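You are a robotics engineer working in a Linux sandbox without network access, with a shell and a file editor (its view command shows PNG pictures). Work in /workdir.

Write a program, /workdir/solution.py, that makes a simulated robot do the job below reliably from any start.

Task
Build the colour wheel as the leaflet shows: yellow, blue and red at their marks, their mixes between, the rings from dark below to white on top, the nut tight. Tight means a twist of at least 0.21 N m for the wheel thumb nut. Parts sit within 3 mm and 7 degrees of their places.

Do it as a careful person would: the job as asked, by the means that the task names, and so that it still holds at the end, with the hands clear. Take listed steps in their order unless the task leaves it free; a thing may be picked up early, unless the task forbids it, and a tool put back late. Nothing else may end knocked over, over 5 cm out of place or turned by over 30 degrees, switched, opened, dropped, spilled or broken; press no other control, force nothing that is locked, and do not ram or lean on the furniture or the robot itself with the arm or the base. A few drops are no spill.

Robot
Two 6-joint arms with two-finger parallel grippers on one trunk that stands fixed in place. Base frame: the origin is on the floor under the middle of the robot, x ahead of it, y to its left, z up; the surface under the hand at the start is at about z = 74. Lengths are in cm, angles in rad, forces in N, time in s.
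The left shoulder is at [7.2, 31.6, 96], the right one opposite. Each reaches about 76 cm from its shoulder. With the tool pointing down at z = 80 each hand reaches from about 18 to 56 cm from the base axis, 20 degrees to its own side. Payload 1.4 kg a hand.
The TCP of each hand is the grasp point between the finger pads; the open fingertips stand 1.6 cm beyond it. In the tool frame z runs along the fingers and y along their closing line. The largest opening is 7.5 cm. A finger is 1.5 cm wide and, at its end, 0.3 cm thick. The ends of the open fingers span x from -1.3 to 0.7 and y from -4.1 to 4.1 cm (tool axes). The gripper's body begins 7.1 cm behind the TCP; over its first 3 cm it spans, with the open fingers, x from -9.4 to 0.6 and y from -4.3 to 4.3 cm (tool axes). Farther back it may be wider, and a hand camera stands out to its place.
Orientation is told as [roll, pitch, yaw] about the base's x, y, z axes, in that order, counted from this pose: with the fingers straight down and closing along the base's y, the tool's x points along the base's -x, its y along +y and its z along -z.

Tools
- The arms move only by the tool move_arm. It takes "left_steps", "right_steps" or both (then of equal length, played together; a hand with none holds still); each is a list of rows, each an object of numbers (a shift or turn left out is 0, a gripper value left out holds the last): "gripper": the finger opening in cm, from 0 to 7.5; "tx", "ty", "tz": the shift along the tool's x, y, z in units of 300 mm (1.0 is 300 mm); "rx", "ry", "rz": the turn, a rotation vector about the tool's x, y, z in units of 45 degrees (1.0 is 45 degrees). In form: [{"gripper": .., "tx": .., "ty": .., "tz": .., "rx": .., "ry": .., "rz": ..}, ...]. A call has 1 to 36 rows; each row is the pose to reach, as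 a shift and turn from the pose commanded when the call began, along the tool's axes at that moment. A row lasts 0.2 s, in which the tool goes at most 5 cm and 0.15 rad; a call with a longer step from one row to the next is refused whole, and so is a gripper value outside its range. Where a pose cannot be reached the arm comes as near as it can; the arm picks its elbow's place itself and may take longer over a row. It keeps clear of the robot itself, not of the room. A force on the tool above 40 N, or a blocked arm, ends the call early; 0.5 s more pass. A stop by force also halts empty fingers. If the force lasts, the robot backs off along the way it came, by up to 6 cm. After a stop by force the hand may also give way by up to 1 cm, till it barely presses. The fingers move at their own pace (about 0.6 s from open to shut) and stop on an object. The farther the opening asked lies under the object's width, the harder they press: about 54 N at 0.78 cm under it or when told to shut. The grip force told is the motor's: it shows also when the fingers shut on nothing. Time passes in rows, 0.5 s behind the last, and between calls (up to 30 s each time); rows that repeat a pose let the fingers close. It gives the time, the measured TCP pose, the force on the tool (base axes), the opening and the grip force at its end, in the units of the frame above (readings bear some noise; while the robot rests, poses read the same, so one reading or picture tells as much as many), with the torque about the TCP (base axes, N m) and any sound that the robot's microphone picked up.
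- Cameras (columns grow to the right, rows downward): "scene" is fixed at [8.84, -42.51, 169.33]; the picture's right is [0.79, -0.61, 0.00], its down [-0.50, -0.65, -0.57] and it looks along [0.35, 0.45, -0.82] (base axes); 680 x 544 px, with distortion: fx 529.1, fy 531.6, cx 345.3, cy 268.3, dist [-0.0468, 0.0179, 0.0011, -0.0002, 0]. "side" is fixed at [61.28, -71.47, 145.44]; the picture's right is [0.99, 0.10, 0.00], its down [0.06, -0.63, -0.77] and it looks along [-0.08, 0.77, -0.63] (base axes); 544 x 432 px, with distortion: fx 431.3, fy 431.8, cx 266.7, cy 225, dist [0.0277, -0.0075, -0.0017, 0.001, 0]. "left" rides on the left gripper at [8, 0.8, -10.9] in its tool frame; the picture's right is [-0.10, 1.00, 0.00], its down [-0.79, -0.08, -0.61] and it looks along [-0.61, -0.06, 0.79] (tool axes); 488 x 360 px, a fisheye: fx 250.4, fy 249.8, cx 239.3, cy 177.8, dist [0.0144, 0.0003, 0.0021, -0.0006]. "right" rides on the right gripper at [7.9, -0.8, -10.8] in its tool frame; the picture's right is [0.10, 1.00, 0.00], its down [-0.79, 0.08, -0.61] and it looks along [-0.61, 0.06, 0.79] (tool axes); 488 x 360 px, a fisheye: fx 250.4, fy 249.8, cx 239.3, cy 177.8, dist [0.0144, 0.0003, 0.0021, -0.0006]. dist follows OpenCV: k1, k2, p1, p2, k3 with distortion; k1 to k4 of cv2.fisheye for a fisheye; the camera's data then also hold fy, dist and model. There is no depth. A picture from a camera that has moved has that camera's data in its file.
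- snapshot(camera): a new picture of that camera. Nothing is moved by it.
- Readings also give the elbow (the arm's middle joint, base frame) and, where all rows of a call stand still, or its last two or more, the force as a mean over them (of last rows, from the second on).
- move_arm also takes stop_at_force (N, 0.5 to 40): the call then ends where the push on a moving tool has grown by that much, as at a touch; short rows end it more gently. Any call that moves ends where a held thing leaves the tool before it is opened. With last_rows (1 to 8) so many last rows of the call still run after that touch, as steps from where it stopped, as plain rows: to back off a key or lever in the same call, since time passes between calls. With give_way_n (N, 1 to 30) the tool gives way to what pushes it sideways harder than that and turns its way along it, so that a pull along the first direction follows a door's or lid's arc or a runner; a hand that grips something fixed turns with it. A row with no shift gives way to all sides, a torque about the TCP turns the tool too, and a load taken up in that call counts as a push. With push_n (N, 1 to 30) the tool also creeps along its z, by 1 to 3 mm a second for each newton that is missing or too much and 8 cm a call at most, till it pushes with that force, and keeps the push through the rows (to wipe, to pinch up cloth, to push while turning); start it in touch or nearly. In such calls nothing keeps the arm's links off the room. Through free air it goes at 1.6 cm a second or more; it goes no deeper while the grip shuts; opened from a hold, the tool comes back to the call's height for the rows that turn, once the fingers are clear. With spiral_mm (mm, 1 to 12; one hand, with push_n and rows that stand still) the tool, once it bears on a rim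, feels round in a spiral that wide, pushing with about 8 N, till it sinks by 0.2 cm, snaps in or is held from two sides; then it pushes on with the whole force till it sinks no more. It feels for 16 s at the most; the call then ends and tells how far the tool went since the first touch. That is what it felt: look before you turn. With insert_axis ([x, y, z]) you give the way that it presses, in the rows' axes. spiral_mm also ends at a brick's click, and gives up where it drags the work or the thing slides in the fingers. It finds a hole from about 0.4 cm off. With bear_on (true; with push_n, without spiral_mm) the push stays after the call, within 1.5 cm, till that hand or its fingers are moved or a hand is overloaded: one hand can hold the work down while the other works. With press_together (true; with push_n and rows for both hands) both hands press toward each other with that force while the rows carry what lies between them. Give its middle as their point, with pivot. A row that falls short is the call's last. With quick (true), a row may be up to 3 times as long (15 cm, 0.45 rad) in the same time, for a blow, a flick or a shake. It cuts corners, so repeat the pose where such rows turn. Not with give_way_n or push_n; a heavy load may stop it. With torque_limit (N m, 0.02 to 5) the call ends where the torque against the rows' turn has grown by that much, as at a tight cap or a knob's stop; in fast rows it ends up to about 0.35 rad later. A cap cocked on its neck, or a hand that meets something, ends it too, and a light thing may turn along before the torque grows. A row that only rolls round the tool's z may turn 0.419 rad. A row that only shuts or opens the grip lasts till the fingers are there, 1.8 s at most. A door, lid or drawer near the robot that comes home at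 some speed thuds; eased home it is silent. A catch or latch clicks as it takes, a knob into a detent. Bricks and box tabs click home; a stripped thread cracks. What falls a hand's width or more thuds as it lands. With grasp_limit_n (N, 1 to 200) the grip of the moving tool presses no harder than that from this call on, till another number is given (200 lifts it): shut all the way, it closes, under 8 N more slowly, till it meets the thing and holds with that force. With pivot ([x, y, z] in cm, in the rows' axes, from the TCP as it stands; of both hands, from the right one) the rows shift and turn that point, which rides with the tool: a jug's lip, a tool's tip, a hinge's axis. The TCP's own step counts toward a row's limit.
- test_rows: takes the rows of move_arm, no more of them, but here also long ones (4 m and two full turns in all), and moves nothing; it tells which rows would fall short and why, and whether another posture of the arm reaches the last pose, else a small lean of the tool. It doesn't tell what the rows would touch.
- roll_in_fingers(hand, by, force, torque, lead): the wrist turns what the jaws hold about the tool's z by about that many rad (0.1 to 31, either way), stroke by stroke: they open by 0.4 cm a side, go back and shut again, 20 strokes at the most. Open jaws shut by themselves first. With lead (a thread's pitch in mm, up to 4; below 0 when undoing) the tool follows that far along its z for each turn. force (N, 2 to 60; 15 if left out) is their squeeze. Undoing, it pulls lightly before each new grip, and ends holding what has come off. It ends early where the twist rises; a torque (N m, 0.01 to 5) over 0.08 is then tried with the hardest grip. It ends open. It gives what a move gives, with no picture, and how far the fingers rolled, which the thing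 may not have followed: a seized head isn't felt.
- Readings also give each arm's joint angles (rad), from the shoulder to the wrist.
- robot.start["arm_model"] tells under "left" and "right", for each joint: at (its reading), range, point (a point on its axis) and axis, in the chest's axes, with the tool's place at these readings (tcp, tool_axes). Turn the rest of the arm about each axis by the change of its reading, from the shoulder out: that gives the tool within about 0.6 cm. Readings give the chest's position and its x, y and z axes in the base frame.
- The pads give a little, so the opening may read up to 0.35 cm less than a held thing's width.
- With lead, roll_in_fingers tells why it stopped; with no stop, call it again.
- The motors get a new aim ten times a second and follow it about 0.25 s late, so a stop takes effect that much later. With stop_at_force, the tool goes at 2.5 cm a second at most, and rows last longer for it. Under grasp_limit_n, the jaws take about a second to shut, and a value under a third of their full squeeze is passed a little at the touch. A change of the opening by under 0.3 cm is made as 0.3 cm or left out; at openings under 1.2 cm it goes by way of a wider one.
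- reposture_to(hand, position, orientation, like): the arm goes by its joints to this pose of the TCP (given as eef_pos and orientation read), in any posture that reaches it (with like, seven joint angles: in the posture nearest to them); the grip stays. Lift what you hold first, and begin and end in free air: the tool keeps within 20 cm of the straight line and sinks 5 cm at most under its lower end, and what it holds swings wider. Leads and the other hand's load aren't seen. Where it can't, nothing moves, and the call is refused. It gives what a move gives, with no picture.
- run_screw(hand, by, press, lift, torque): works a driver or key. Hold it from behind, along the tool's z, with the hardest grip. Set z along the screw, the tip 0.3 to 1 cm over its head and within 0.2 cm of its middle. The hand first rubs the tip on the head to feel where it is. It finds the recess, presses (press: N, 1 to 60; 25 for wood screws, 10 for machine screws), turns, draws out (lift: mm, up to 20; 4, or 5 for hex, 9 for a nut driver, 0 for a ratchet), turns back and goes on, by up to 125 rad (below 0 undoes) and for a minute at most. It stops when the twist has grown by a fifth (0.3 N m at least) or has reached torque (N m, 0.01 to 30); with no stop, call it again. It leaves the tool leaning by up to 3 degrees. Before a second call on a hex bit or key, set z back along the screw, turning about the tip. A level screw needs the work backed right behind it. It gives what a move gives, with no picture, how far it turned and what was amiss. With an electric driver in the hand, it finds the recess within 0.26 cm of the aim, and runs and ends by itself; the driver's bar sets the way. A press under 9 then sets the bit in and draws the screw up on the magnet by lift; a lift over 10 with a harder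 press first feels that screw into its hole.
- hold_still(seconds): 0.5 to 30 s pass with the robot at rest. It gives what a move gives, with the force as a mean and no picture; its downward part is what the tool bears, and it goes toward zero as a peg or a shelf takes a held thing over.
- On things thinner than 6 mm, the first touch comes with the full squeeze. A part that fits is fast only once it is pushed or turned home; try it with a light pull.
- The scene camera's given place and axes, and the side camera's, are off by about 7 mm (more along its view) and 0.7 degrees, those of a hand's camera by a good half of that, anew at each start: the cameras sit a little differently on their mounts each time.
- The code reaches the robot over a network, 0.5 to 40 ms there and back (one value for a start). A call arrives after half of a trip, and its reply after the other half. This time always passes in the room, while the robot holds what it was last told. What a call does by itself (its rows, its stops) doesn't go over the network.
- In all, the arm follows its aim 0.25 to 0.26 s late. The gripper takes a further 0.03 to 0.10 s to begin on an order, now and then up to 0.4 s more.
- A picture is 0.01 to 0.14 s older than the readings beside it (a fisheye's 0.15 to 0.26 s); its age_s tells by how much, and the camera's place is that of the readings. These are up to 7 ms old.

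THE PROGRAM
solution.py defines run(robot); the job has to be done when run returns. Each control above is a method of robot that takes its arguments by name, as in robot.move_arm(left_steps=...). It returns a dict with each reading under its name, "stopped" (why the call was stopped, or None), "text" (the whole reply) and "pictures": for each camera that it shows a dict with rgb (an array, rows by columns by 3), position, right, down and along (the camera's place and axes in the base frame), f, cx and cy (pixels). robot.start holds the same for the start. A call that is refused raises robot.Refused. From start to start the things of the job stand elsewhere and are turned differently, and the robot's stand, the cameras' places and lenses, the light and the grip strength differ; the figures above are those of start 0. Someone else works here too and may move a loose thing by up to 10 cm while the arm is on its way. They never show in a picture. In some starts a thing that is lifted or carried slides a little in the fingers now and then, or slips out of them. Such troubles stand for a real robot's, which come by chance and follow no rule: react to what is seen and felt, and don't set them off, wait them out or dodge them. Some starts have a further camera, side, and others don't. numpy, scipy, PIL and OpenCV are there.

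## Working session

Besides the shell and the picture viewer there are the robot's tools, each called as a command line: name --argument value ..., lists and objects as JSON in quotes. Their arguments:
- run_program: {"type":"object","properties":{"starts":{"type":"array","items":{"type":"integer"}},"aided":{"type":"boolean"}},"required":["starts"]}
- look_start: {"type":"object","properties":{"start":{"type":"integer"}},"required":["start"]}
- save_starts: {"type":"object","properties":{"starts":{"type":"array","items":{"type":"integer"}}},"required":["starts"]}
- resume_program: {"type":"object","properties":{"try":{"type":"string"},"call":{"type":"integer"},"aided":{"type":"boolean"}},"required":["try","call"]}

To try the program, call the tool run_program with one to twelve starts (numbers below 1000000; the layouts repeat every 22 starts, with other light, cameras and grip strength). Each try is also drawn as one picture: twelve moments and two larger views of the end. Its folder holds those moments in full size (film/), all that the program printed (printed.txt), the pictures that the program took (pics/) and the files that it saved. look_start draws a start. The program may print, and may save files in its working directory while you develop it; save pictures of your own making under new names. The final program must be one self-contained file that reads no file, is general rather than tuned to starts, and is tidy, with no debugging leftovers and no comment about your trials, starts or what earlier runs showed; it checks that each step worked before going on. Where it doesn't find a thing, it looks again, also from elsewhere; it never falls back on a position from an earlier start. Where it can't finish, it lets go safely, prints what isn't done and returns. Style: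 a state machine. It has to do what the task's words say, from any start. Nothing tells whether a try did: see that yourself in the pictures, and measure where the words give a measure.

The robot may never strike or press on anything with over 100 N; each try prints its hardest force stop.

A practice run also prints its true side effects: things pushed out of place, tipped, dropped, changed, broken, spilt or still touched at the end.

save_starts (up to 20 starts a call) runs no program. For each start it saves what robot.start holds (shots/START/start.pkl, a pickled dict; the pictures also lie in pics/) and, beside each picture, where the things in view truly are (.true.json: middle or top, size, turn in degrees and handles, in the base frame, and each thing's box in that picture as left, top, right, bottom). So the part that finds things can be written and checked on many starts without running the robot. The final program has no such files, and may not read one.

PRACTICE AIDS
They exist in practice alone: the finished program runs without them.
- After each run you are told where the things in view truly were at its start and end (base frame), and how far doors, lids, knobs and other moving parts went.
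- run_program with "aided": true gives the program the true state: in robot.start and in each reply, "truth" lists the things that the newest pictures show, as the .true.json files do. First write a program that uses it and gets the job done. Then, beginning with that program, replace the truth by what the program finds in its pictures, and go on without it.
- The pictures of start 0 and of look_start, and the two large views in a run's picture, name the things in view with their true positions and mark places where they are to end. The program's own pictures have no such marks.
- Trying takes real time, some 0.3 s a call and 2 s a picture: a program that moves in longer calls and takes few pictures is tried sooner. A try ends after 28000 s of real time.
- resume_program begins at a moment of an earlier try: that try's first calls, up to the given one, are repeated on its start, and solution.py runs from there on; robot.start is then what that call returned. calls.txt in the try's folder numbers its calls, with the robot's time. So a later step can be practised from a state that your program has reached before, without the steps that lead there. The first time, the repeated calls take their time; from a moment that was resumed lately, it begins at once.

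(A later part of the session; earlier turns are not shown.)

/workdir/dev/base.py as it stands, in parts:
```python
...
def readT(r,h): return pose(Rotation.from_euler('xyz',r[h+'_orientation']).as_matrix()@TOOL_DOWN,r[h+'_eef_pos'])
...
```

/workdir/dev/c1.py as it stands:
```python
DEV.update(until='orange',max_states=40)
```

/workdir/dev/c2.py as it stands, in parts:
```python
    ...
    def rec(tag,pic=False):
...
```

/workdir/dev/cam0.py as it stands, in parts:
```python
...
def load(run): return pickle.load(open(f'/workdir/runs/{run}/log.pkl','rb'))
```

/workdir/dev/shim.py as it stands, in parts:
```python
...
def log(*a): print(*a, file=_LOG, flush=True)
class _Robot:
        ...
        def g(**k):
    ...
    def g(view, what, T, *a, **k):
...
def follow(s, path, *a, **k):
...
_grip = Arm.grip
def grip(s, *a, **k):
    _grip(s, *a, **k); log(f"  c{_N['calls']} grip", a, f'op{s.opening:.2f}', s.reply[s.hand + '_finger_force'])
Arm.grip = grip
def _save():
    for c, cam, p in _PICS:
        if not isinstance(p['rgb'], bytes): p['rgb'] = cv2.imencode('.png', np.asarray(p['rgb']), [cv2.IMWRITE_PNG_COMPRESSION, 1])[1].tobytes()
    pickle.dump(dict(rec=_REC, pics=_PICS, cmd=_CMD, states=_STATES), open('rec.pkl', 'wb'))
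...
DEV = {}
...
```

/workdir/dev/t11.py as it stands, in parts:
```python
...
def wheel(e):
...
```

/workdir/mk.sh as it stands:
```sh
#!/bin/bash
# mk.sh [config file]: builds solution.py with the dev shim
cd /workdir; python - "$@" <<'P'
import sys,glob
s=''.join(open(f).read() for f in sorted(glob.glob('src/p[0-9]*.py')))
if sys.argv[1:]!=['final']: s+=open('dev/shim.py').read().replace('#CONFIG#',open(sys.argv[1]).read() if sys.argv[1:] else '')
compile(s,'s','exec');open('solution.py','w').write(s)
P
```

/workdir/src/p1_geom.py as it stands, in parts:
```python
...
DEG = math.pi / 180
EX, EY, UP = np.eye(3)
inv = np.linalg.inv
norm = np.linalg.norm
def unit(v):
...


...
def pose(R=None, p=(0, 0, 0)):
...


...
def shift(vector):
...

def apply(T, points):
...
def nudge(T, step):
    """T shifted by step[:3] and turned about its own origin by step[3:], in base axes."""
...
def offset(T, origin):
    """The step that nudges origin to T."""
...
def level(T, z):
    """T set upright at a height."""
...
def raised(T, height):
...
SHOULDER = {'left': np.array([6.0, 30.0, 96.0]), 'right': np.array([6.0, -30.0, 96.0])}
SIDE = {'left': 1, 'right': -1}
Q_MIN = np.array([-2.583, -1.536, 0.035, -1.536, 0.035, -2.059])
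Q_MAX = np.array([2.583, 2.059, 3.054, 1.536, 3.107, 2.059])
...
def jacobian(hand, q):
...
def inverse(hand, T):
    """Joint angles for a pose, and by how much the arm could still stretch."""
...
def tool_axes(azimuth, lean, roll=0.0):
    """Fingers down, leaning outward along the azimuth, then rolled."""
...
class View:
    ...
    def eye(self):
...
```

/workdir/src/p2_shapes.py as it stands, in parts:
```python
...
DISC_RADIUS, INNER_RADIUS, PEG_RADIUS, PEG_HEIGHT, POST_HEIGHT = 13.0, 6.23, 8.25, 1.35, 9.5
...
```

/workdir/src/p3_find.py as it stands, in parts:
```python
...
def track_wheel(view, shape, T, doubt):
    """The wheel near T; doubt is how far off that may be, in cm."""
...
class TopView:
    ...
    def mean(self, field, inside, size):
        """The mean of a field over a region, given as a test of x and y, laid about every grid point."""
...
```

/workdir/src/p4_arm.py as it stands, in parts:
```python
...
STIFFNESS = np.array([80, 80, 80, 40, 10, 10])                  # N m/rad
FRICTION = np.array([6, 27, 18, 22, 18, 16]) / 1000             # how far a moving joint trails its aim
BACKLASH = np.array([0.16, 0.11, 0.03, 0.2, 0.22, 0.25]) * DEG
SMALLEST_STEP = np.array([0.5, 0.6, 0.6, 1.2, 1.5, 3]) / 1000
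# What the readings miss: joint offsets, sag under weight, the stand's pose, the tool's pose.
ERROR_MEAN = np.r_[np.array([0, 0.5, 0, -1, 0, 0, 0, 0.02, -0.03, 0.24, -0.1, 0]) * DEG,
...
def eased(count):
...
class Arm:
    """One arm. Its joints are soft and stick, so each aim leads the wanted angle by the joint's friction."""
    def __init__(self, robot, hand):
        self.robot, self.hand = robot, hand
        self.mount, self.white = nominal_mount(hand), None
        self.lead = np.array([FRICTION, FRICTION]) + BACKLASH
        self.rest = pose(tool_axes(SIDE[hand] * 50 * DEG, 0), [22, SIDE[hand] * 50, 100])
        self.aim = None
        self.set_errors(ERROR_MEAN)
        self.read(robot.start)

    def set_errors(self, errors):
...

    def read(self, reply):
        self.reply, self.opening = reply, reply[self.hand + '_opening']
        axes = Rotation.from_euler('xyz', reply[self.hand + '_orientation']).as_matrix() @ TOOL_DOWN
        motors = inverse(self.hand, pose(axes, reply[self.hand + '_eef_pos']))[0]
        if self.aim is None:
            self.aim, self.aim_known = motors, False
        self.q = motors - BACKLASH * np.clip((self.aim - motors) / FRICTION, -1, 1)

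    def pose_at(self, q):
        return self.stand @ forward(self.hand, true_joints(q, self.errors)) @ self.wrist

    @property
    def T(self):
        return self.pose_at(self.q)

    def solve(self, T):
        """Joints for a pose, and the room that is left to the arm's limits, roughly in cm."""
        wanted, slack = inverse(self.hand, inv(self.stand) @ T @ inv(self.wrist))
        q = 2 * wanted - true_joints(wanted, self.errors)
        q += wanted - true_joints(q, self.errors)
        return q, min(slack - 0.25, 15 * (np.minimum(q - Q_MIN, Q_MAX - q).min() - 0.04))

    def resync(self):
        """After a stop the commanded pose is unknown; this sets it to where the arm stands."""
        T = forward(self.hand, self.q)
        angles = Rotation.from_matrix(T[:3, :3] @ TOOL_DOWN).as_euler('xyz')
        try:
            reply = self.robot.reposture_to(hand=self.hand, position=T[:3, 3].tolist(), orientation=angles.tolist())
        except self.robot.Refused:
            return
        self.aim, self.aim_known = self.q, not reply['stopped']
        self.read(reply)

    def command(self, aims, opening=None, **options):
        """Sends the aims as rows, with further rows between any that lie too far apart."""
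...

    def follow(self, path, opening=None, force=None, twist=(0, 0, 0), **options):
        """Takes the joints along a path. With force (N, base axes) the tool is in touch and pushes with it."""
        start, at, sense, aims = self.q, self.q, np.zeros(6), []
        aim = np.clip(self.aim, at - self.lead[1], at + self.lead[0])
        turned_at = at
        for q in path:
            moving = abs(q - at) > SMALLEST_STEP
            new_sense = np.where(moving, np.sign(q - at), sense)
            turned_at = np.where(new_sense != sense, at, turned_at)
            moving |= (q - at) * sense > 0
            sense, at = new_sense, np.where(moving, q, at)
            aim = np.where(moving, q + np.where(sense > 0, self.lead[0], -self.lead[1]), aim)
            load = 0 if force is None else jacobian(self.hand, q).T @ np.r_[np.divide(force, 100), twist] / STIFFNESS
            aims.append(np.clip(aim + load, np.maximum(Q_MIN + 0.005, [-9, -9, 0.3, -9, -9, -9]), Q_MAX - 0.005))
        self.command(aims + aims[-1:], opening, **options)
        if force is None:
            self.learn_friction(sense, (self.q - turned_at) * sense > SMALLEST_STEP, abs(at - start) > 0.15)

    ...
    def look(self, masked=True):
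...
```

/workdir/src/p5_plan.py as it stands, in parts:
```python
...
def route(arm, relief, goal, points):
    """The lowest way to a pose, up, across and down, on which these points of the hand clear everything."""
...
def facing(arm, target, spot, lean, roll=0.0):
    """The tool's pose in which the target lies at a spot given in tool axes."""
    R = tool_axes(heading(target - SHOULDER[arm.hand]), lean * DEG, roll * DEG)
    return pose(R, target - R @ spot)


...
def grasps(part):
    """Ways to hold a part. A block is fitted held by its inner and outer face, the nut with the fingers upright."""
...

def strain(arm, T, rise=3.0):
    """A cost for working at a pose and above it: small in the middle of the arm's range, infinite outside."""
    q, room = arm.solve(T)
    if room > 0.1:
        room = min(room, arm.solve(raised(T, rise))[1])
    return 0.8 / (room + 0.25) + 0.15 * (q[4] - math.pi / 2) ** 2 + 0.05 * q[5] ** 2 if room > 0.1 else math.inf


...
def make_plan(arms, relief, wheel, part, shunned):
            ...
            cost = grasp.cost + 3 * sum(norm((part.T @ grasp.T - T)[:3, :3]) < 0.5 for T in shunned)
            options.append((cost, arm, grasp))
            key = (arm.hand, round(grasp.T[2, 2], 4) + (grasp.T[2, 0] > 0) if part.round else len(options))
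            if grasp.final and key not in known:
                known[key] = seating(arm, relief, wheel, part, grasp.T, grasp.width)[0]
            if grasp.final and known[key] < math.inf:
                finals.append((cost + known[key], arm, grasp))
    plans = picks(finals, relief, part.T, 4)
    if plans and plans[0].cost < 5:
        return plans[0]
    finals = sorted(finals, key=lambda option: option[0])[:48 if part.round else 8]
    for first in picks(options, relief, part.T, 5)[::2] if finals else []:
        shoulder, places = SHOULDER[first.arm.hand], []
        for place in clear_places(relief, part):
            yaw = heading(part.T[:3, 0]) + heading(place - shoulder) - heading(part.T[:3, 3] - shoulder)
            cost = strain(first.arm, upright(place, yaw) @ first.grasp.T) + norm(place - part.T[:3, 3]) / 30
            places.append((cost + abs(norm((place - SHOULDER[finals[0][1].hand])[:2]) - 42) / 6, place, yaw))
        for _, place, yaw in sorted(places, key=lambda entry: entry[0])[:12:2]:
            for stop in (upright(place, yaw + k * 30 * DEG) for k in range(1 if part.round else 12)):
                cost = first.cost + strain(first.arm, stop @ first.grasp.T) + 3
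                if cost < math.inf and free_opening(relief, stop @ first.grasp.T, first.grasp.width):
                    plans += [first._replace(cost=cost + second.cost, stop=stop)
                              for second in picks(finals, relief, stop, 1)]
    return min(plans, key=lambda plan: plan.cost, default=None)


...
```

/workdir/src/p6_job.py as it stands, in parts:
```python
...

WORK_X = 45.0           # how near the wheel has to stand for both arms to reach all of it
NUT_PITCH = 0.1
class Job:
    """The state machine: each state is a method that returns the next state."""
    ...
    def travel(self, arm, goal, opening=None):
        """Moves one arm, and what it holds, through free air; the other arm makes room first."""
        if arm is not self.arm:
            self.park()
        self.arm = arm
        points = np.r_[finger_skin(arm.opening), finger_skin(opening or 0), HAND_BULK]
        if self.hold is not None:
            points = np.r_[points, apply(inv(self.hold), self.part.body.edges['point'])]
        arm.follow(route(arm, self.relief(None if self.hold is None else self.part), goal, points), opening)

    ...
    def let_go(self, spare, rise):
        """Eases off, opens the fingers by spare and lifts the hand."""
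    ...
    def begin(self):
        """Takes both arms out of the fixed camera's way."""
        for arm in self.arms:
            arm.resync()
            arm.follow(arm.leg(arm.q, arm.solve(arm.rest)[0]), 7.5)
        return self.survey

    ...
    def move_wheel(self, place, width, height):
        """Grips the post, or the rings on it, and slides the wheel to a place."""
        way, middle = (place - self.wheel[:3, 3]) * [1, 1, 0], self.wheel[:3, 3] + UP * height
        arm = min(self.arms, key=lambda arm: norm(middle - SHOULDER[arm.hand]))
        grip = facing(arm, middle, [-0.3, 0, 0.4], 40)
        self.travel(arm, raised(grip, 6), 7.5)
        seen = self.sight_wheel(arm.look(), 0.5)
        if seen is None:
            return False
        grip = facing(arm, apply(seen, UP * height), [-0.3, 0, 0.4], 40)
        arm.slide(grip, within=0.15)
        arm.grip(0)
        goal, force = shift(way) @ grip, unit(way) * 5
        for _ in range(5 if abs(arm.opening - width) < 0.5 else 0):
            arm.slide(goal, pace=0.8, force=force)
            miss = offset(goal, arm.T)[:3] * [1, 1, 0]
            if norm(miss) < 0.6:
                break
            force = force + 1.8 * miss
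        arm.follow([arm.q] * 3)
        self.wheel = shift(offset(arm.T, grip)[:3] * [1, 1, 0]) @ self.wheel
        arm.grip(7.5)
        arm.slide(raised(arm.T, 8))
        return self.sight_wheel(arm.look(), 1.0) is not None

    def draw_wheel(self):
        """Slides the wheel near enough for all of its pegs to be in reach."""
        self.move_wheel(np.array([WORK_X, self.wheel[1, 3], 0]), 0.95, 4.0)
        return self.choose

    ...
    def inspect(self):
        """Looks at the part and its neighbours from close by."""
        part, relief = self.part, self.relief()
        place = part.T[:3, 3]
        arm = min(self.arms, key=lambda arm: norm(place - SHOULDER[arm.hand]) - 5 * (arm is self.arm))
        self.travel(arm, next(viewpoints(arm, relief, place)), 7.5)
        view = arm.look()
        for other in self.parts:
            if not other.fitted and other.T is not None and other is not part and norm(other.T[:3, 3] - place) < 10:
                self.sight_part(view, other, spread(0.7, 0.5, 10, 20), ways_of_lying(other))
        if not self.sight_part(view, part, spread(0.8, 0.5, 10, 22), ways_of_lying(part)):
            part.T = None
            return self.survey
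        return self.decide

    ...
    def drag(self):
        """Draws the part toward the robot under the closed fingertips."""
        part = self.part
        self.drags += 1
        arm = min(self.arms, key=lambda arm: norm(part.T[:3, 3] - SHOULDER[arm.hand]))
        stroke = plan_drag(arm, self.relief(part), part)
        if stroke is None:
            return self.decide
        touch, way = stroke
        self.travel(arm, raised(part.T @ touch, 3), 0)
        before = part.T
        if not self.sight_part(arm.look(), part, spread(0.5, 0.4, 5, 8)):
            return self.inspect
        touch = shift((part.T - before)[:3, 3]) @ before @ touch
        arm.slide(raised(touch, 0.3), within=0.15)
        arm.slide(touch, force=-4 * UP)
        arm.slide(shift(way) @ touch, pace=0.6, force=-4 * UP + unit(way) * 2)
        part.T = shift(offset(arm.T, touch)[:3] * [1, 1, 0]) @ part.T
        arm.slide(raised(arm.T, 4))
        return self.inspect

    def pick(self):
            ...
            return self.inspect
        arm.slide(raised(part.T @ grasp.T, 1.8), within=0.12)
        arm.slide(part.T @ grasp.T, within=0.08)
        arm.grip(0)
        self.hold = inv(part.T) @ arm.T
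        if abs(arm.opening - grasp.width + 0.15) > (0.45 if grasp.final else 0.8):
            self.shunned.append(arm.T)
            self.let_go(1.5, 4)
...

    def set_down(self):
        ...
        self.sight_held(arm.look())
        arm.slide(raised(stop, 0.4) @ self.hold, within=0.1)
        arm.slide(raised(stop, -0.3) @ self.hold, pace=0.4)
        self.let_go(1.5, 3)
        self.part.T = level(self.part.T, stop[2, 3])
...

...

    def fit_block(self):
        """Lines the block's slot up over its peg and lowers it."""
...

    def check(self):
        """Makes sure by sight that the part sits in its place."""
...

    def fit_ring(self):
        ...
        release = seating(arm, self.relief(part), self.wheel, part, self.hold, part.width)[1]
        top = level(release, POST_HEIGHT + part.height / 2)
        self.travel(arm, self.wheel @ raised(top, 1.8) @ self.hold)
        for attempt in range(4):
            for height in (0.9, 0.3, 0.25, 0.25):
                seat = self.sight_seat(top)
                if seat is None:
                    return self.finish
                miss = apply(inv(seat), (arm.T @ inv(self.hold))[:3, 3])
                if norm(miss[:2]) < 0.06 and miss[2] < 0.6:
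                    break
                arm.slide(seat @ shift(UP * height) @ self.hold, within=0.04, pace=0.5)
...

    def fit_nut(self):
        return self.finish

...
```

```bash
cd /workdir/dev; cat > t20.py <<'E'
exec(open('base.py').read())
D=pickle.load(open('/workdir/runs/008_start1/exp.pkl','rb'));R=D['R'];h='left'
def qof(h,j):
    j=np.array(j,float)[[0,1,3,4,5,6]]
    return j*[-1,1,1,1,-1,-1]+[0,0,0,0,np.pi,0] if h=='left' else j
class Rb: start=R[0]['reply']
arm=Arm(Rb,h);arm.set_errors(D['errors'])
base=R[2]['aim'];print(base)
np.set_printoptions(precision=1,suppress=True,linewidth=200,formatter={'float':lambda x:f'{x:5.1f}'})
last=None
for e in R[:3]:
    print(e['tag'],(e['aim']-base)*1e3,(qof(h,e['reply'][h+'_joint angles'])-base)*1e3,(arm.solve(e['true'])[0]-base)*1e3)
for j in range(6):
    S=[e for e in R if e['tag']==('sweep',j)]
    print('j',j,'aim ',' '.join(f"{(e['aim']-base)[j]*1e3:4.0f}" for e in S))
    print('    mot ',' '.join(f"{(qof(h,e['reply'][h+'_joint angles'])-base)[j]*1e3:4.0f}" for e in S))
    print('    ik  ',' '.join(f"{(inverse(h,readT(e['reply'],h))[0]-base)[j]*1e3:4.0f}" for e in S))
    for e in S:
        if 'true' in e and j<4: print('      ',f"{(e['aim']-base)[j]*1e3:4.0f}",(qof(h,e['reply'][h+'_joint angles'])-base)*1e3,offset(e['true'],arm.pose_at(qof(h,e['reply'][h+'_joint angles'])))*[10,10,10,1e3,1e3,1e3])
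for e in R:
    if e['tag'][0] in('step','rest'): print(e['tag'],f"{(e['aim']-base)[1]*1e3:4.0f}",(qof(h,e['reply'][h+'_joint angles'])-base)*1e3)
E
python t20.py
```

```text
[-0.61  0.65  1.59  0.77  1.22 -1.28]
start [  0.7  18.8  20.5 -20.2 -13.9  -8.5] [  1.3   0.3   3.0  -2.1  -1.9  -1.0] [  7.9  -6.7  12.8  -0.3   0.1   3.9]
hold [  0.7  18.8  20.5 -20.2 -13.9  -8.5] [  1.3   0.3   3.0  -6.1  -1.9  -1.0] [  7.6  -6.1  14.0 -11.8  -0.3   3.9]
centre [  0.0   0.0   0.0   0.0   0.0   0.0] [  1.3  -1.7   3.0  -4.1  -1.9   1.0] [  7.4  -5.8  14.0 -11.5  -0.4   3.6]
j 0 aim    -8  -16  -23  -19  -14   -9   -5    0    5    9   14   19   23   19   14    9    5    0   -5   -9  -14  -19  -23  -10    4   18    0
    mot    -1   -8  -17  -17  -15  -13  -10   -8   -4    1    6   10   15   15   15   11   10    8    4   -1   -6  -11  -15  -11   -6   10    4
    ik     -1   -8  -16  -16  -16  -12   -9   -8   -4    1    7   11   15   15   14   11   10    9    4   -1   -6  -11  -14  -11   -6   11    5
        -23 [-16.7  -1.7   1.0  -4.1  -1.9  -1.0] [  0.4   4.7  -1.3   0.3   3.0   5.7]
          5 [ -3.7  -1.7   3.0  -6.1  -1.9   1.0] [ -2.1   0.5  -1.0  -0.0   2.6  -4.4]
         14 [  6.3  -1.7   3.0  -6.1  -1.9   1.0] [ -2.1   0.7  -1.0   0.2   2.5  -3.7]
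         23 [ 15.3  -1.7   3.0  -6.1  -1.9   1.0] [ -1.9   1.0  -0.9   0.5   2.7  -2.4]
         -5 [  4.3  -1.7   3.0  -4.1  -1.9  -1.0] [  0.5   3.8  -0.8  -0.6   1.6   4.2]
        -14 [ -5.7  -1.7   1.0  -4.1  -1.9  -1.0] [  0.3   4.6  -1.3   0.4   2.7   5.3]
        -23 [-14.7  -1.7   1.0  -4.1  -1.9  -1.0] [ -0.3   3.6  -1.3   0.4   3.0   2.6]
j 1 aim   -17  -33  -50  -40  -30  -20  -10    0   10   20   30   40   50   40   30   20   10    0  -10  -20  -30  -40  -50  -21    8   37    0
    mot    -2   -4  -12  -12  -12  -12  -11  -11  -11   -5   -2   10   28   28   26   26   26   24   24   19   10    2  -12  -11   -9   21   19
    ik     -2   -3  -12  -13  -12  -12  -12  -12  -10   -5   -3   10   28   27   27   27   26   26   24   19   11    2  -12  -12   -9   20   18
        -50 [  4.3 -11.7   1.0  -4.1  -1.9  -1.0] [ -0.9   3.8  -3.0   3.0   6.5   2.2]
         10 [  3.3 -10.7   3.0  -6.1  -1.9   1.0] [ -0.0   3.4  -0.5  -0.1   1.6   4.6]
         30 [  3.3  -1.7   3.0  -6.1  -0.9  -1.0] [  0.2   3.3   0.5  -0.1  -0.5   2.8]
         50 [  3.3  28.3   3.0  -4.1  -0.9  -1.0] [  1.0   2.6   1.9  -4.5  -5.3   1.8]
        -10 [  4.3  24.3   1.0  -4.1  -0.9   1.0] [ -0.8   3.1  -2.0   1.1   3.2   2.7]
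        -30 [  3.3  10.3   1.0  -2.1  -1.9  -1.0] [ -0.5   3.2  -2.7   0.9   4.4   1.9]
        -50 [  4.3 -11.7   1.0  -4.1  -1.9   1.0] [ -1.0   3.1  -3.0   2.5   5.8   2.9]
j 2 aim   -12  -24  -36  -29  -22  -14   -7    0    7   14   22   29   36   29   22   14    7    0   -7  -14  -22  -29  -36  -15    6   27    0
    mot     1    1  -16  -16  -16  -16  -16  -11   -1    3   12   20   22   22   22   22   22    6    5    1   -6   -9  -16  -16  -14   13   13
    ik      1   -1  -16  -17  -18  -17  -17  -11   -1    4    9   20   23   24   22   23   22    5    7    2   -6  -10  -17  -16  -15   16   14
        -36 [  4.3  17.3 -16.0  -4.1  -1.9  -1.0] [ -0.9   2.9  -1.9   1.1   4.0   0.7]
          7 [  3.3  17.3  -1.0  -4.1  -0.9  -1.0] [  1.4   1.9   0.0  -2.9  -2.6   1.3]
         22 [  3.3  17.3  12.0  -4.1  -0.9  -1.0] [ -0.3   2.8  -1.2   0.1   1.6   1.2]
         36 [  3.3  17.3  22.0  -4.1  -0.9  -1.0] [ -0.8   2.9  -1.4   0.6   2.6   1.3]
         -7 [  4.3  15.3   5.0  -4.1  -0.9   1.0] [ -0.9   2.7  -1.9   0.6   2.8   1.7]
        -22 [  3.3  15.3  -6.0  -4.1  -1.9  -1.0] [ -1.1   3.2  -1.9   1.1   4.3   1.0]
        -36 [  4.3  15.3 -16.0  -4.1  -1.9  -1.0] [ -1.0   2.6  -1.5   0.9   3.7   0.3]
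j 3 aim   -15  -30  -45  -36  -27  -18   -9    0    9   18   27   36   45   36   27   18    9    0   -9  -18  -27  -36  -45  -19    8   34    0
    mot    -4  -11  -25  -25  -25  -25  -18  -15   -2    1    8   17   27   27   29   27   27   22    6   -2   -9  -16  -28  -30  -22   13   13
    ik     -3  -11  -25  -26  -26  -25  -17  -13   -3   -1    9   18   27   28   28   28   28   21    6   -2   -7  -15  -28  -28  -21   15   13
        -45 [  4.3  15.3  13.0 -25.1  -1.9  -1.0] [ -1.5   2.9  -1.4   1.3   5.4  -0.2]
          9 [  4.3  14.3  12.0  -2.1  -0.9   1.0] [  0.9   1.3  -1.2  -4.6  -4.5   1.7]
         27 [  3.3  14.3  10.0   7.9  -0.9   1.0] [ -0.5   2.6  -1.5  -0.9   1.1   2.8]
         45 [  3.3  14.3  10.0  26.9  -0.9   1.0] [ -0.1   2.3  -1.3  -2.2  -0.4   2.5]
         -9 [  3.3  14.3   8.0   5.9  -0.9   1.0] [ -1.0   3.0  -1.1   0.3   3.2   2.4]
        -27 [  3.3  12.3   8.0  -9.1  -0.9  -1.0] [ -1.3   3.3  -1.8   2.3   5.1   0.8]
        -45 [  4.3  12.3   8.0 -28.1  -1.9  -1.0] [ -1.5   2.7  -1.6   1.5   5.6  -0.0]
j 4 aim   -13  -27  -40  -32  -24  -16   -8    0    8   16   24   32   40   32   24   16    8    0   -8  -16  -24  -32  -40  -17    7   30    0
    mot    -2   -8  -20  -23  -23  -22  -22   -9   -8    3    3   15   22   22   20   20   20   17   12   -2   -6  -16  -20  -22  -15   12   10
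    ik     -3   -8  -21  -23  -23  -22  -22  -10   -9    3    3   14   23   23   20   18   18   15   10   -2   -6  -17  -19  -22  -13   11    9
j 5 aim   -13  -26  -38  -31  -23  -15   -8    0    8   15   23   31   38   31   23   15    8    0   -8  -15  -23  -31  -38  -16    6   29    0
    mot    -1   -9  -18  -18  -18  -18  -16   -8   -2    6   13   20   27   27   27   26   22   17   10    3   -4  -11  -20  -18   -4   12   12
    ik     -1   -9  -18  -18  -16  -18  -17   -8   -2    7   15   21   28   28   26   25   22   17   10    3   -5  -10  -19  -18   -5   12   12
('step', 1)  -45 [  6.3  -6.7   1.0   5.9   8.1  12.0]
('rest', 1)  -45 [  6.3 -11.7   1.0   4.9   8.1  12.0]
('step', 1)   35 [  4.3   5.3   3.0   4.9   8.1  12.0]
('rest', 1)   35 [  4.3  10.3   3.0   4.9   8.1  12.0]
('step', 1)    0 [  6.3   8.3   1.0   4.9   8.1  12.0]
('rest', 1)    0 [  6.3   8.3   1.0   4.9   8.1  12.0]
('step', 2)  -45 [  6.3 -15.7   1.0   4.9   8.1  12.0]
('rest', 2)  -45 [  6.3 -15.7   1.0   4.9   8.1  12.0]
('step', 2)   35 [  4.3  15.3   3.0   2.9   8.1  12.0]
('rest', 2)   35 [  4.3  15.3   3.0   2.9   8.1  12.0]
('step', 2)    0 [  4.3  14.3   1.0   4.9   8.1  12.0]
('rest', 2)    0 [  4.3  14.3   1.0   4.9   8.1  12.0]
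('step', 4)  -45 [  6.3  -8.7   1.0   4.9   8.1  12.0]
('rest', 4)  -45 [  6.3  -8.7   1.0   4.9   8.1  12.0]
('step', 4)   35 [  3.3  10.3   1.0   2.9   8.1  12.0]
('rest', 4)   35 [  3.3  14.3   1.0   4.9   8.1  12.0]
('step', 4)    0 [  4.3  12.3   1.0   4.9   8.1  12.0]
('rest', 4)    0 [  4.3  10.3   1.0   4.9   8.1  12.0]
('step', 8)  -45 [  3.3  -8.7  -1.0   4.9   6.1  10.0]
('rest', 8)  -45 [  3.3  -8.7  -1.0   4.9   6.1  10.0]
('step', 8)   35 [  6.3  10.3   1.0   2.9   8.1  12.0]
('rest', 8)   35 [  6.3  10.3   1.0   2.9   8.1  12.0]
('step', 8)    0 [  4.3   8.3   1.0   4.9   8.1  10.0]
('rest', 8)    0 [  4.3   8.3   1.0   4.9   8.1  10.0]
```

```bash
cd /workdir/dev; cat > t21.py <<'E'
exec(open('base.py').read())
def qof(h,j):
    j=np.array(j,float)[[0,1,3,4,5,6]]
    return j*[-1,1,1,1,-1,-1]+[0,0,0,0,np.pi,0] if h=='left' else j
def weight(q):
    fore = q[1] + q[2] - math.pi / 2;wrist = fore + q[3] - math.pi / 2
    on_wrist = -1.3 * math.sin(wrist) * math.sin(q[4]);on_elbow = on_wrist + 5.5 * math.cos(fore - 0.2)
    return np.array([0, on_elbow + 8 * math.sin(q[1]), on_elbow, on_wrist, -math.cos(wrist) * math.cos(q[4]), 0])
import matplotlib
E
python -c "import matplotlib" 2>&1; sed -i '$d' t21.py; cat >> t21.py <<'E'
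for run in sys.argv[1:]:
  D=pickle.load(open(f'/workdir/runs/{run}/rec.pkl','rb'))
  for h in SIDE:
    for j in range(6):
        X=[]
        for c in D['cmd']:
            if c['hand']!=h or c['force'] is not None or len(c['path'])<3: continue
            p=np.r_[[c['q0']],c['path']][:,j];s=np.sign(p[-1]-p[-2]);k=len(p)-1
            while k>0 and (p[k]-p[k-1])*s>0:k-=1
            m=qof(h,c['reply'][h+'_joint angles']);tr=(c['aim']-m)[j]*1e3
            if abs(p[-1]-p[k])>.04 and abs(tr)<55: X.append((s,abs(weight(m)[j]),tr*s,abs(p[-1]-p[-3])*1e3))
        X=np.array(X);o=''
        for s in(1,-1):
            Y=X[X[:,0]==s]
            if len(Y)<5: continue
            A=np.c_[np.ones(len(Y)),Y[:,1]-Y[:,1].mean(),np.log(Y[:,3]+1)-np.log(Y[:,3]+1).mean()];c=np.linalg.lstsq(A,Y[:,2],rcond=None)[0]
            o+=f' | {s:+d} n{len(Y)} mean{Y[:,2].mean():.1f} sd{Y[:,2].std():.1f} w{Y[:,1].mean():.1f}±{Y[:,1].std():.1f} cw{c[1]:.1f} cv{c[2]:.1f} res{(Y[:,2]-A@c).std():.1f}'
        print(h[0],j,o)
E
python t21.py 007_start1
```

```text
Traceback (most recent call last):
  File "<string>", line 1, in <module>
    import matplotlib
ModuleNotFoundError: No module named 'matplotlib'
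l 0  | +1 n15 mean6.8 sd1.9 w0.0±0.0 cw0.0 cv0.5 res1.8 | -1 n8 mean8.9 sd5.4 w0.0±0.0 cw0.0 cv-0.5 res5.4
l 1  | +1 n14 mean26.5 sd3.5 w11.2±1.1 cw-0.3 cv0.0 res3.5 | -1 n20 mean34.6 sd8.0 w10.0±2.6 cw2.8 cv-0.7 res3.6
l 2  | +1 n19 mean12.8 sd4.9 w5.4±0.5 cw-1.7 cv-0.9 res4.7 | -1 n15 mean20.2 sd6.1 w5.5±0.4 cw1.4 cv3.6 res4.7
l 3  | +1 n17 mean17.4 sd3.0 w0.3±0.3 cw-5.7 cv0.7 res2.6 | -1 n26 mean17.3 sd6.4 w0.3±0.3 cw5.8 cv0.4 res6.2
l 4  | +1 n13 mean13.7 sd2.4 w0.3±0.2 cw4.8 cv0.5 res1.9 | -1 n8 mean15.6 sd1.8 w0.3±0.2 cw-3.0 cv1.1 res1.1
l 5  | +1 n9 mean12.6 sd2.8 w0.0±0.0 cw0.0 cv-0.3 res2.8 | -1 n13 mean13.4 sd3.5 w0.0±0.0 cw0.0 cv1.6 res2.8
r 0  | +1 n7 mean7.1 sd2.0 w0.0±0.0 cw0.0 cv0.4 res1.9 | -1 n8 mean7.4 sd1.6 w0.0±0.0 cw0.0 cv0.2 res1.6
r 1  | +1 n8 mean26.1 sd4.9 w10.7±1.2 cw2.6 cv-1.0 res3.7 | -1 n6 mean29.2 sd3.6 w8.4±1.6 cw1.3 cv-0.9 res2.7
r 2  | -1 n9 mean24.7 sd5.6 w5.6±0.3 cw11.2 cv0.0 res4.3
r 3  | +1 n9 mean24.5 sd4.3 w0.2±0.2 cw9.3 cv0.4 res3.9 | -1 n5 mean24.9 sd4.3 w0.5±0.3 cw-0.1 cv6.4 res2.4
r 4  | +1 n6 mean21.9 sd3.2 w0.4±0.2 cw3.7 cv0.8 res2.9 | -1 n5 mean21.1 sd3.0 w0.2±0.2 cw6.8 cv0.9 res1.9
r 5  | +1 n9 mean15.7 sd3.4 w0.0±0.0 cw0.0 cv0.9 res3.3 | -1 n6 mean15.5 sd2.3 w0.0±0.0 cw0.0 cv2.1 res1.2
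```

```bash
cd /workdir/dev; cat > c2.py <<'E'
def _exp(job):
    arm=job.arms[0];part=job.parts[0];g=[g for g in grasps(part) if g.final and abs(g.T[2,0]+math.sin(20*DEG))<.01]
    T=min((job.wheel@job.parts[k].seat@x.T for x in g[:1]+g[4:5] for k in (0,)),key=lambda T:strain(arm,T))
    job.travel(arm,raised(T,3),5.3);R=[];rng=np.random.default_rng(1)
    def rec(tag,pic=False):
        e=dict(tag=tag,aim=arm.aim.copy(),reply={k:v for k,v in arm.reply.items() if k not in('pictures','text')},q=arm.q.copy())
        if pic:
            v=arm.look();f=track_wheel(v,job.bare_wheel,job.wheel,.3);e['true']=job.wheel@inv(f.T)@arm.T;e['sup']=f.support
        R.append(e)
    base=arm.q.copy();up=arm.solve(raised(arm.T,2.5))[0]-base;s=np.sign(up);up=s*np.maximum(abs(up),.035);lead=FRICTION+BACKLASH
    for name,prof in (('eased6',eased(6)),('lin1',[1]),('lin2',[.5,1]),('lin4',np.arange(1,5)/4),('lin9',np.arange(1,10)/9),('degauss',None)):
        for k in range(8):
            q=base+rng.normal(0,.006,6)*(k>2);a0=q+up+s*lead;a1=q-s*lead
            arm.command(list(np.linspace(arm.aim,a0,4)[1:])+[a0])
            if prof is None:
                arm.command([q+s*lead*x for x in (1,-.5,-1.6,-.2,1.45,.1,-1.3,0,1.15,0,-1,0,.85,0,-.7,0,0,0)])
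            else:
                a2=q+up-s*lead
                arm.command([(a0+a2)/2,a2]+[a2+(a1-a2)*x for x in prof]+[a1]*3)
            rec(name,1)
    pickle.dump(dict(R=R,errors=arm.errors,s=s),open('exp.pkl','wb'))
Job.exp=_exp
DEV.update(resume=('007_start1',69),state='exp')
E
cat > t22.py <<'E'
exec(open('base.py').read())
D=pickle.load(open(f'/workdir/runs/{sys.argv[1]}/exp.pkl','rb'));R=D['R'];h='left'
def qof(h,j):
    j=np.array(j,float)[[0,1,3,4,5,6]]
    return j*[-1,1,1,1,-1,-1]+[0,0,0,0,np.pi,0] if h=='left' else j
class Rb: start=R[0]['reply']
arm=Arm(Rb,h);arm.set_errors(D['errors']);print(D['s'])
np.set_printoptions(precision=1,suppress=True,linewidth=200,formatter={'float':lambda x:f'{x:5.1f}'})
for t in dict.fromkeys(e['tag'] for e in R):
    S=[e for e in R if e['tag']==t]
    tr=np.array([e['aim']-qof(h,e['reply'][h+'_joint angles']) for e in S])*1e3
    a=np.array([offset(e['true'],arm.pose_at(e['aim']))[:3] for e in S])*10
    m=np.array([offset(e['true'],arm.pose_at(qof(h,e['reply'][h+'_joint angles'])))[:3] for e in S])*10
    print(f'{t:8}trail',tr.mean(0),'sd',tr.std(0),'true-aim sd',a.std(0),'same',a[:3].std(0),'true-mot',m.mean(0),m.std(0))
E
cd ..; ./mk.sh dev/c2.py
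```

```text
(no output)
```

resume_program --try "007_start1" --call 69

```text
start 1: the program ran to its end; ended at 347 s after 145 calls; force stops 0; side effects: none; picture: runs/009_start1/film.png
truly, at the start (base frame, cm): wheel base middle [54.0, 1.0, 80.8], turned -90.0 degrees; yellow colour block middle [53.5, 29.6, 76.1], turned -130.0 degrees; lime colour block middle [45.1, -30.2, 76.1], turned 57.0 degrees; green colour block middle [38.3, 18.7, 75.8], turned 171.0 degrees; teal colour block middle [52.9, -19.0, 76.1], turned -99.0 degrees; blue colour block middle [48.6, 43.6, 76.1], turned 93.0 degrees; indigo colour block middle [39.6, -44.8, 74.9], turned 72.0 degrees; violet colour block middle [66.6, 21.7, 76.1], turned -47.0 degrees; magenta colour block middle [69.7, -42.9, 75.9], turned -124.0 degrees; red colour block middle [38.7, -17.2, 75.8], turned -164.0 degrees; vermilion colour block middle [67.5, 32.5, 76.1], turned -86.0 degrees; orange colour block middle [60.7, -25.9, 76.1], turned -94.0 degrees; amber colour block middle [36.9, 30.0, 75.5], turned -47.0 degrees; black tone ring middle [62.0, -19.0, 76.0], turned -90.0 degrees; umber tone ring middle [53.0, 21.0, 76.0], turned -90.0 degrees; ochre tone ring middle [51.9, -45.3, 74.8], turned 55.0 degrees
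truly, at the end (base frame, cm): wheel base middle [47.8, 1.2, 80.8], turned -81.0 degrees; yellow colour block middle [53.2, 29.5, 76.1], turned -130.0 degrees; lime colour block middle [44.9, -30.3, 76.1], turned 57.0 degrees; green colour block middle [38.0, 18.6, 75.8], turned 172.0 degrees; teal colour block middle [52.7, -19.0, 76.1], turned -99.0 degrees; blue colour block middle [48.3, 43.6, 76.1], turned 94.0 degrees; indigo colour block middle [39.6, -44.8, 74.9], turned 72.0 degrees; violet colour block middle [66.3, 21.7, 76.1], turned -47.0 degrees; magenta colour block middle [69.5, -43.0, 75.8], turned -123.0 degrees; red colour block middle [38.4, -17.3, 75.8], turned -163.0 degrees; vermilion colour block middle [67.2, 32.5, 76.1], turned -86.0 degrees; orange colour block middle [60.4, -26.0, 76.1], turned -94.0 degrees; amber colour block middle [36.6, 30.0, 75.5], turned -48.0 degrees; black tone ring middle [61.7, -19.0, 76.0], turned -90.0 degrees; umber tone ring middle [52.7, 21.0, 76.0], turned -90.0 degrees; ochre tone ring middle [51.9, -45.3, 74.8], turned 55.0 degrees
```

```bash
cd /workdir/dev; python t22.py 009_start1
```

```text
[ 1. -1. -1.  1.  1.  1.]
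eased6  trail [ -8.7  24.4  18.5 -19.8 -17.4 -12.0] sd [  1.6   1.7   2.5   2.8   2.0   1.8] true-aim sd [  0.5   0.4   0.5] same [  0.3   0.0   0.3] true-mot [  0.0   3.6  -0.1] [  0.2   0.3   0.4]
lin1    trail [ -6.3  19.8  12.9 -15.9 -17.3 -15.6] sd [  3.2   4.2   8.6   6.1   1.4   2.9] true-aim sd [  1.6   1.1   1.1] same [  1.0   1.4   0.6] true-mot [ -0.3   3.3  -0.4] [  0.1   0.2   0.3]
lin2    trail [ -6.0  23.0  15.2 -17.5 -16.2 -12.6] sd [  2.3   4.9   7.9   5.6   1.3   2.9] true-aim sd [  0.7   1.1   1.0] same [  0.2   1.0   0.2] true-mot [  0.0   3.5  -0.1] [  0.3   0.2   0.3]
lin4    trail [-10.2  25.2  16.4 -16.8 -15.6 -17.0] sd [  1.9   2.9   3.6   4.5   2.4   1.8] true-aim sd [  0.6   0.5   0.7] same [  0.4   0.5   0.6] true-mot [  0.1   3.7  -0.2] [  0.2   0.2   0.2]
lin9    trail [ -8.0  23.6  14.7 -16.3 -15.6 -12.4] sd [  1.6   1.9   4.3   5.9   2.6   1.2] true-aim sd [  0.4   0.4   1.0] same [  0.5   0.0   0.2] true-mot [  0.4   3.6   0.2] [  0.4   0.2   0.5]
degauss trail [  0.2  -6.7  -2.4  -1.4  -0.4  -2.4] sd [  1.3   3.4   3.9   2.8   1.3   1.6] true-aim sd [  0.8   0.9   1.4] same [  0.5   0.9   0.8] true-mot [ -0.9   2.0  -1.0] [  0.4   0.5   0.2]
```

```bash
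cd /workdir; python - <<'E'
s=open('src/p4_arm.py').read()
a=s.index("    def read(self, reply):");b=s.index("    def pose_at")
s=s[:a]+'''    def read(self, reply):
        self.reply, self.opening = reply, reply[self.hand + '_opening']
        motors = np.delete(reply[self.hand + '_joint angles'], 2)
        if self.hand == 'left':
            motors = motors * [-1, 1, 1, 1, -1, -1] + [0, 0, 0, 0, math.pi, 0]
        if self.aim is None:
            self.aim = motors
        self.q = motors - BACKLASH * np.clip((self.aim - motors) / FRICTION, -1, 1)

'''+s[b:]
s=s.replace('''    def solve(self, T):''','''    @property
    def shoulder(self):
        return apply(self.stand, SHOULDER[self.hand])

    def distance(self, place):
        return norm((place - self.shoulder)[:2])

    def solve(self, T):''')
s=s.replace("        self.aim, self.aim_known = self.q, not reply['stopped']\n","        self.aim = None if reply['stopped'] else self.q\n")
a=s.index("    def follow(self");b=s.index("    def grip(")
s=s[:a]+'''    def follow(self, path, opening=None, force=(0, 0, 0), twist=(0, 0, 0), rest=3, **options):
        """Takes the joints along a path, the tool pushing with a force (N) and a twist (N m) in base axes."""
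        path = np.array([self.q] + list(path))
        push, aims = np.clip(self.aim - self.q, -self.lead[1], self.lead[0]), []
        senses = np.sign(np.diff(path, axis=0).round(6)) * (np.ptp(path, axis=0) > SMALLEST_STEP)
        for last, q, sense in zip(path, path[1:], senses):
            load = jacobian(self.hand, q).T @ np.r_[np.divide(force, 100), twist] / STIFFNESS
            wanted = np.where(sense == 0, push, np.where(sense > 0, self.lead[0], -self.lead[1]))
            reversal = np.linspace(push, wanted, 1 + math.ceil(abs(wanted - push).max() / 0.035 - 0.3))[1:]
            aims += list(last + reversal + load) + [q + wanted + load]
            push = wanted
        self.command(np.clip(aims + aims[-1:] * rest, AIM_MIN, Q_MAX - 0.005), opening, **options)

    def travel(self, path, opening=None):
        """Follows a path through free air, and learns each joint's friction from how far it trails at the end."""
        self.follow(path, opening)
        run = path[-1] - path[max(-5, -len(path))]
        trail = (self.aim - self.q) * np.sign(run)
        for lead, driven in zip(self.lead, (run > 0.025, run < -0.025)):
            lead += 0.25 * np.clip(trail - lead, -0.4 * FRICTION, 0.4 * FRICTION) * driven

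    def leg(self, a, b):
        """An eased path from one set of joint angles to another."""
        step = offset(self.pose_at(b), self.pose_at(a))
        count = math.ceil(1.5 * max(norm(step[:3]) / 3.8, norm(step[3:]) / 0.125, abs(b - a).max() / 0.125) + 2)
        return [a + (b - a) * share for share in eased(count)]

    def slide(self, goal, pace=0.8, start=None, **options):
        """Straight to a pose, at about pace cm a row."""
        start = self.T if start is None else start
        step = offset(goal, start)
        count = math.ceil(max(norm(step[:3]) / pace, norm(step[3:]) / 0.06) + 2)
        self.follow([self.solve(nudge(start, step * share))[0] for share in eased(count)], **options)

    def senses(self, goal):
        """The way in which each joint turns as the tool comes down to a pose."""
        return np.where(self.solve(goal)[0] >= self.solve(raised(goal, 2))[0], 1, -1)

    def settle(self, goal, senses, rise=2.0):
        """Comes down to a pose from above, each joint from a given side, so that its friction and play repeat."""
        end, top = self.solve(goal)[0], self.solve(raised(goal, rise))[0]
        down = np.maximum((end - top) * senses, 0) * senses
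        swing = np.maximum(0.022 - abs(down), 0) * senses
        early = np.r_[eased(3), np.ones(4)]
        path = [end - down * (1 - share) - swing * (1 - part) for share, part in zip(eased(7), early)]
        self.follow(self.leg(self.q, end - down) + [end - down - swing] + path)

'''+s[b:]
s=s.replace('''# What the readings miss''','''AIM_MIN = np.maximum(Q_MIN + 0.005, [-9, -9, 0.3, -9, -9, -9])     # the elbow is never asked to be quite straight
# What the readings miss''')
s=s.replace("FRICTION = np.array([6, 27, 18, 22, 18, 16]) / 1000 ","FRICTION = np.array([7, 27, 18, 20, 17, 14]) / 1000 ")
s=s.replace("BACKLASH = np.array([0.16, 0.11, 0.03, 0.2, 0.22, 0.25]) * DEG","BACKLASH = np.array([0.2, 0.11, 0.05, 0.16, 0.2, 0.22]) * DEG")
s=s.replace("SMALLEST_STEP = np.array([0.5, 0.6, 0.6, 1.2, 1.5, 3]) / 1000","SMALLEST_STEP = np.array([2, 3, 4, 5, 6, 8]) / 1000")
s=s.replace("pose(tool_axes(SIDE[hand] * 50 * DEG, 0), [22, SIDE[hand] * 50, 100])","pose(tool_axes(SIDE[hand] * 50 * DEG, 8 * DEG), [23, SIDE[hand] * 51, 100])")
open('src/p4_arm.py','w').write(s)

s=open('src/p5_plan.py').read()
s=s.replace("SHOULDER[arm.hand]","arm.shoulder").replace("SHOULDER[first.arm.hand]","first.arm.shoulder")
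s=s.replace("abs(norm((place - SHOULDER[finals[0][1].hand])[:2]) - 42)","abs(finals[0][1].distance(place) - 42)")
s=s.replace('''    if room > 0.1:
        room = min(room, arm.solve(raised(T, rise))[1])
    return 0.8 / (room + 0.25) + 0.15 * (q[4] - math.pi / 2) ** 2 + 0.05 * q[5] ** 2 if room > 0.1 else math.inf''','''    if room > 0:
        room = min(room, arm.solve(raised(T, rise))[1])
    return 1.5 / (room + 0.1) + 0.15 * (q[4] - math.pi / 2) ** 2 + 0.05 * q[5] ** 2 if room > 0 else math.inf''')
s=s.replace("def strain(arm, T, rise=3.0):","def strain(arm, T, rise=3.5):")
s=s.replace("if plans and plans[0].cost < 5:","if plans and plans[0].cost < 6:").replace("first.grasp.T) + 3\n","first.grasp.T) + 2\n")
open('src/p5_plan.py','w').write(s)

s=open('src/p6_job.py').read()
s=s.replace("WORK_X = 45.0           # how near the wheel has to stand for both arms to reach all of it","WORK_DISTANCE = 38.5    # how far before the shoulders the wheel has to stand for all of it to be in reach")
s=s.replace("arm.follow(route(","arm.travel(route(").replace("arm.follow(arm.leg(arm.q, arm.solve(arm.rest)[0]), 7.5)","arm.travel(arm.leg(arm.q, arm.solve(arm.rest)[0]), 7.5)")
s=s.replace("norm(middle - SHOULDER[arm.hand])","arm.distance(middle)").replace("norm(place - SHOULDER[arm.hand])","arm.distance(place)").replace("norm(part.T[:3, 3] - SHOULDER[arm.hand])","arm.distance(part.T[:3, 3])")
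s=s.replace("self.move_wheel(np.array([WORK_X, self.wheel[1, 3], 0]), 0.95, 4.0)","x = np.mean([arm.shoulder[0] for arm in self.arms]) + WORK_DISTANCE\n        self.move_wheel(np.array([x, self.wheel[1, 3], 0]), 0.95, 4.0)")
s=s.replace('''        arm.slide(grip, within=0.15)
        arm.grip(0)
        goal, force = shift(way) @ grip, unit(way) * 5
        for _ in range(5 if abs(arm.opening - width) < 0.5 else 0):
            arm.slide(goal, pace=0.8, force=force)
            miss = offset(goal, arm.T)[:3] * [1, 1, 0]
            if norm(miss) < 0.6:
                break
            force = force + 1.8 * miss
''','''        arm.slide(grip)
        arm.grip(0)
        goal, force = shift(way) @ grip, unit(way) * 7 + 3 * UP
        for _ in range(4 if abs(arm.opening - width) < 0.5 else 0):
            arm.slide(goal, force=force, rest=1)
            miss = offset(goal, arm.T)[:3] * [1, 1, 0]
            if norm(miss) < 1.0:
                break
            force = force + 2.5 * miss
''')
s=s.replace("arm.slide(raised(touch, 0.3), within=0.15)\n        arm.slide(touch, force=-4 * UP)","arm.slide(touch)\n        arm.follow([arm.q] * 2, force=-4 * UP)")
s=s.replace('''        arm.slide(raised(part.T @ grasp.T, 1.8), within=0.12)
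        arm.slide(part.T @ grasp.T, within=0.08)
        arm.grip(0)
        self.hold = inv(part.T) @ arm.T
''','''        goal = part.T @ grasp.T
        arm.settle(goal, arm.senses(goal), 2.6)
        miss = offset(goal, arm.T)
        if norm(miss[:3]) > 0.35:
            arm.settle(nudge(goal, np.clip(miss, -0.6, 0.6)), arm.senses(goal), 2.6)
        slip = offset(inv(arm.T) @ part.T, inv(grasp.T)) * [1, 0, 1, 0, 1, 0]
        arm.grip(0)
        self.hold = inv(nudge(inv(grasp.T), slip))
''')
s=s.replace('''        arm.slide(raised(stop, 0.4) @ self.hold, within=0.1)
        arm.slide(raised(stop, -0.3) @ self.hold, pace=0.4)
''','''        arm.slide(raised(stop, -0.3) @ self.hold, pace=0.5, force=-1.5 * UP)
''')
a=s.index("    def fit_block(self):");b=s.index("    def check(self):")
s=s[:a]+'''    def thread(self, seat, hover, entry):
        """Lines the held part up over its peg or post and lets it down to entry; True once it has gone in.

        The seat is given in the wheel's axes, the heights are counted from it.
        """
        arm = self.arm
        aimed = self.wheel @ raised(seat, hover) @ self.hold
        self.travel(arm, raised(aimed, 2))
        senses = arm.senses(aimed)
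        for _ in range(8):
            arm.settle(aimed, senses)
            seen = self.sight_seat(seat)
            if seen is None:
                return False
            miss = offset(seen @ shift(UP * hover) @ self.hold, arm.T)
            aimed = nudge(aimed, miss)
            if norm(miss[:3]) > 0.6 or norm(miss[3:]) > 3 * DEG:
                continue
            arm.settle(raised(aimed, entry - hover), senses)
            if self.height_over(seen) > entry + 0.12:
                arm.follow([arm.q] * 2, force=-4 * UP)
            if self.height_over(seen) < entry + 0.12:
                return seen
        return False

    def height_over(self, seat):
        return apply(inv(seat), (self.arm.T @ inv(self.hold))[:3, 3])[2]

    def fit_block(self):
        """Puts the block on its peg and presses it down."""
        arm = self.arm
        seat = self.thread(self.part.seat, 2.2, 0.85)
        if seat is False:
            return self.finish
        arm.slide(raised(arm.T, -0.2 - self.height_over(seat)), pace=0.4, force=-2 * UP)
        self.let_go(0.7, 3.5)
        return self.check

'''+s[b:]
a=s.index("        top = level(release");b=s.index("    def fit_nut")
s=s[:a]+'''        top = level(release, POST_HEIGHT + part.height / 2)
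        seat = self.thread(top, 0.7, -0.6)
        if seat is False:
            return self.finish
        arm.slide(raised(arm.T, release[2, 3] - top[2, 3] - self.height_over(seat)), pace=0.5)
        self.let_go(1.5, 3)
        part.T = self.wheel @ part.seat
        return self.check

'''+s[b:]
open('src/p6_job.py','w').write(s)

s=open('dev/shim.py').read()
s=s.replace("def _save():",'''_ss = Job.sight_seat
def sight_seat(s, seat):
    r = _ss(s, seat)
    if r is not None: log('   MISS', offset(inv(r) @ s.arm.T @ inv(s.hold), np.eye(4)) / _U)
    return r
Job.sight_seat = sight_seat
_ho = Job.height_over
def height_over(s, seat):
    r = _ho(s, seat)
    if _N.get('ho') != _N['calls']: log('   OVER', offset(inv(seat) @ s.arm.T @ inv(s.hold), np.eye(4)) / _U)
    _N['ho'] = _N['calls']; return r
Job.height_over = height_over
def _save():''')
open('dev/shim.py','w').write(s)
E
echo "DEV.update(until='nut',max_states=200)" > dev/c1.py; ./mk.sh dev/c1.py; cd dev; python t15.py 0 | cut -c1-200
```

```text
0 y16 gap2.0 2s r20> l-5 l25 r40x> l35> l5 r-5 l10 r40 l15 [vermilion!69,t27] r50x> r40 l15 r40 l15 l35 r20x>
2 y-2 gap4.7 3s r20 l20 l40 [orange!67,t0] l40x> l10> r5 r10> r25> l25 l35x> r50> r30 l25 r20 l20 l30 r-0
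4 y6 gap3.2 3s l30 l20> l15> r40> l30x> l30 r10 r20 r30 l10> l40x> r40 r35 l20 r25 l15 l30 r15x>
6 y6 gap2.7 3s r25 l20 l10x> [orange!68,t21] [violet!68,t19] l-10 r10 r5 r10> l10> [vermilion!67,t20] r35> r30 l20 r25 l15 l30 r15x>
8 y6 gap3.2 2s r25 l15 l-5 r45x> [violet!67,t15] l-10 r5 r20 r30 l25 l20 r40> r30 l20 r25 l15 l30 r15x>
10 y1 gap4.1 3s r10> l20 l15> [orange!64,t0] l45 l10> r10 r15 r10> l20 [vermilion!65,t11] r35> r30 l20 r20 l20 l30 r-0
12 y16 gap3.2 3s l20 l25x> l15 r45> l50x> l10> l20 r10x> r40 l20 [vermilion!70,t0] r40x> r40 l15 r40 l15 l35 r15x>
14 y-4 gap2.1 3s l35 l25 l15> [orange!64,t0] l45x> l10> r5 r5 r20 l10> l40 r30> r30 l25 r20 r25 l25 r25x>
16 y-4 gap2.9 3s r10 l20 l15> r40x> l45> l10> r10 r10 r25 l10> l45 r30x> r25 l25 r20 l25 l30 r-0
18 y6 gap3.2 2s r30 l15> l30 r40x> l50x> l-10 r10 r15 r30 l15> l40> r40 r30 l20 r25 l15 l30 r15x>
```

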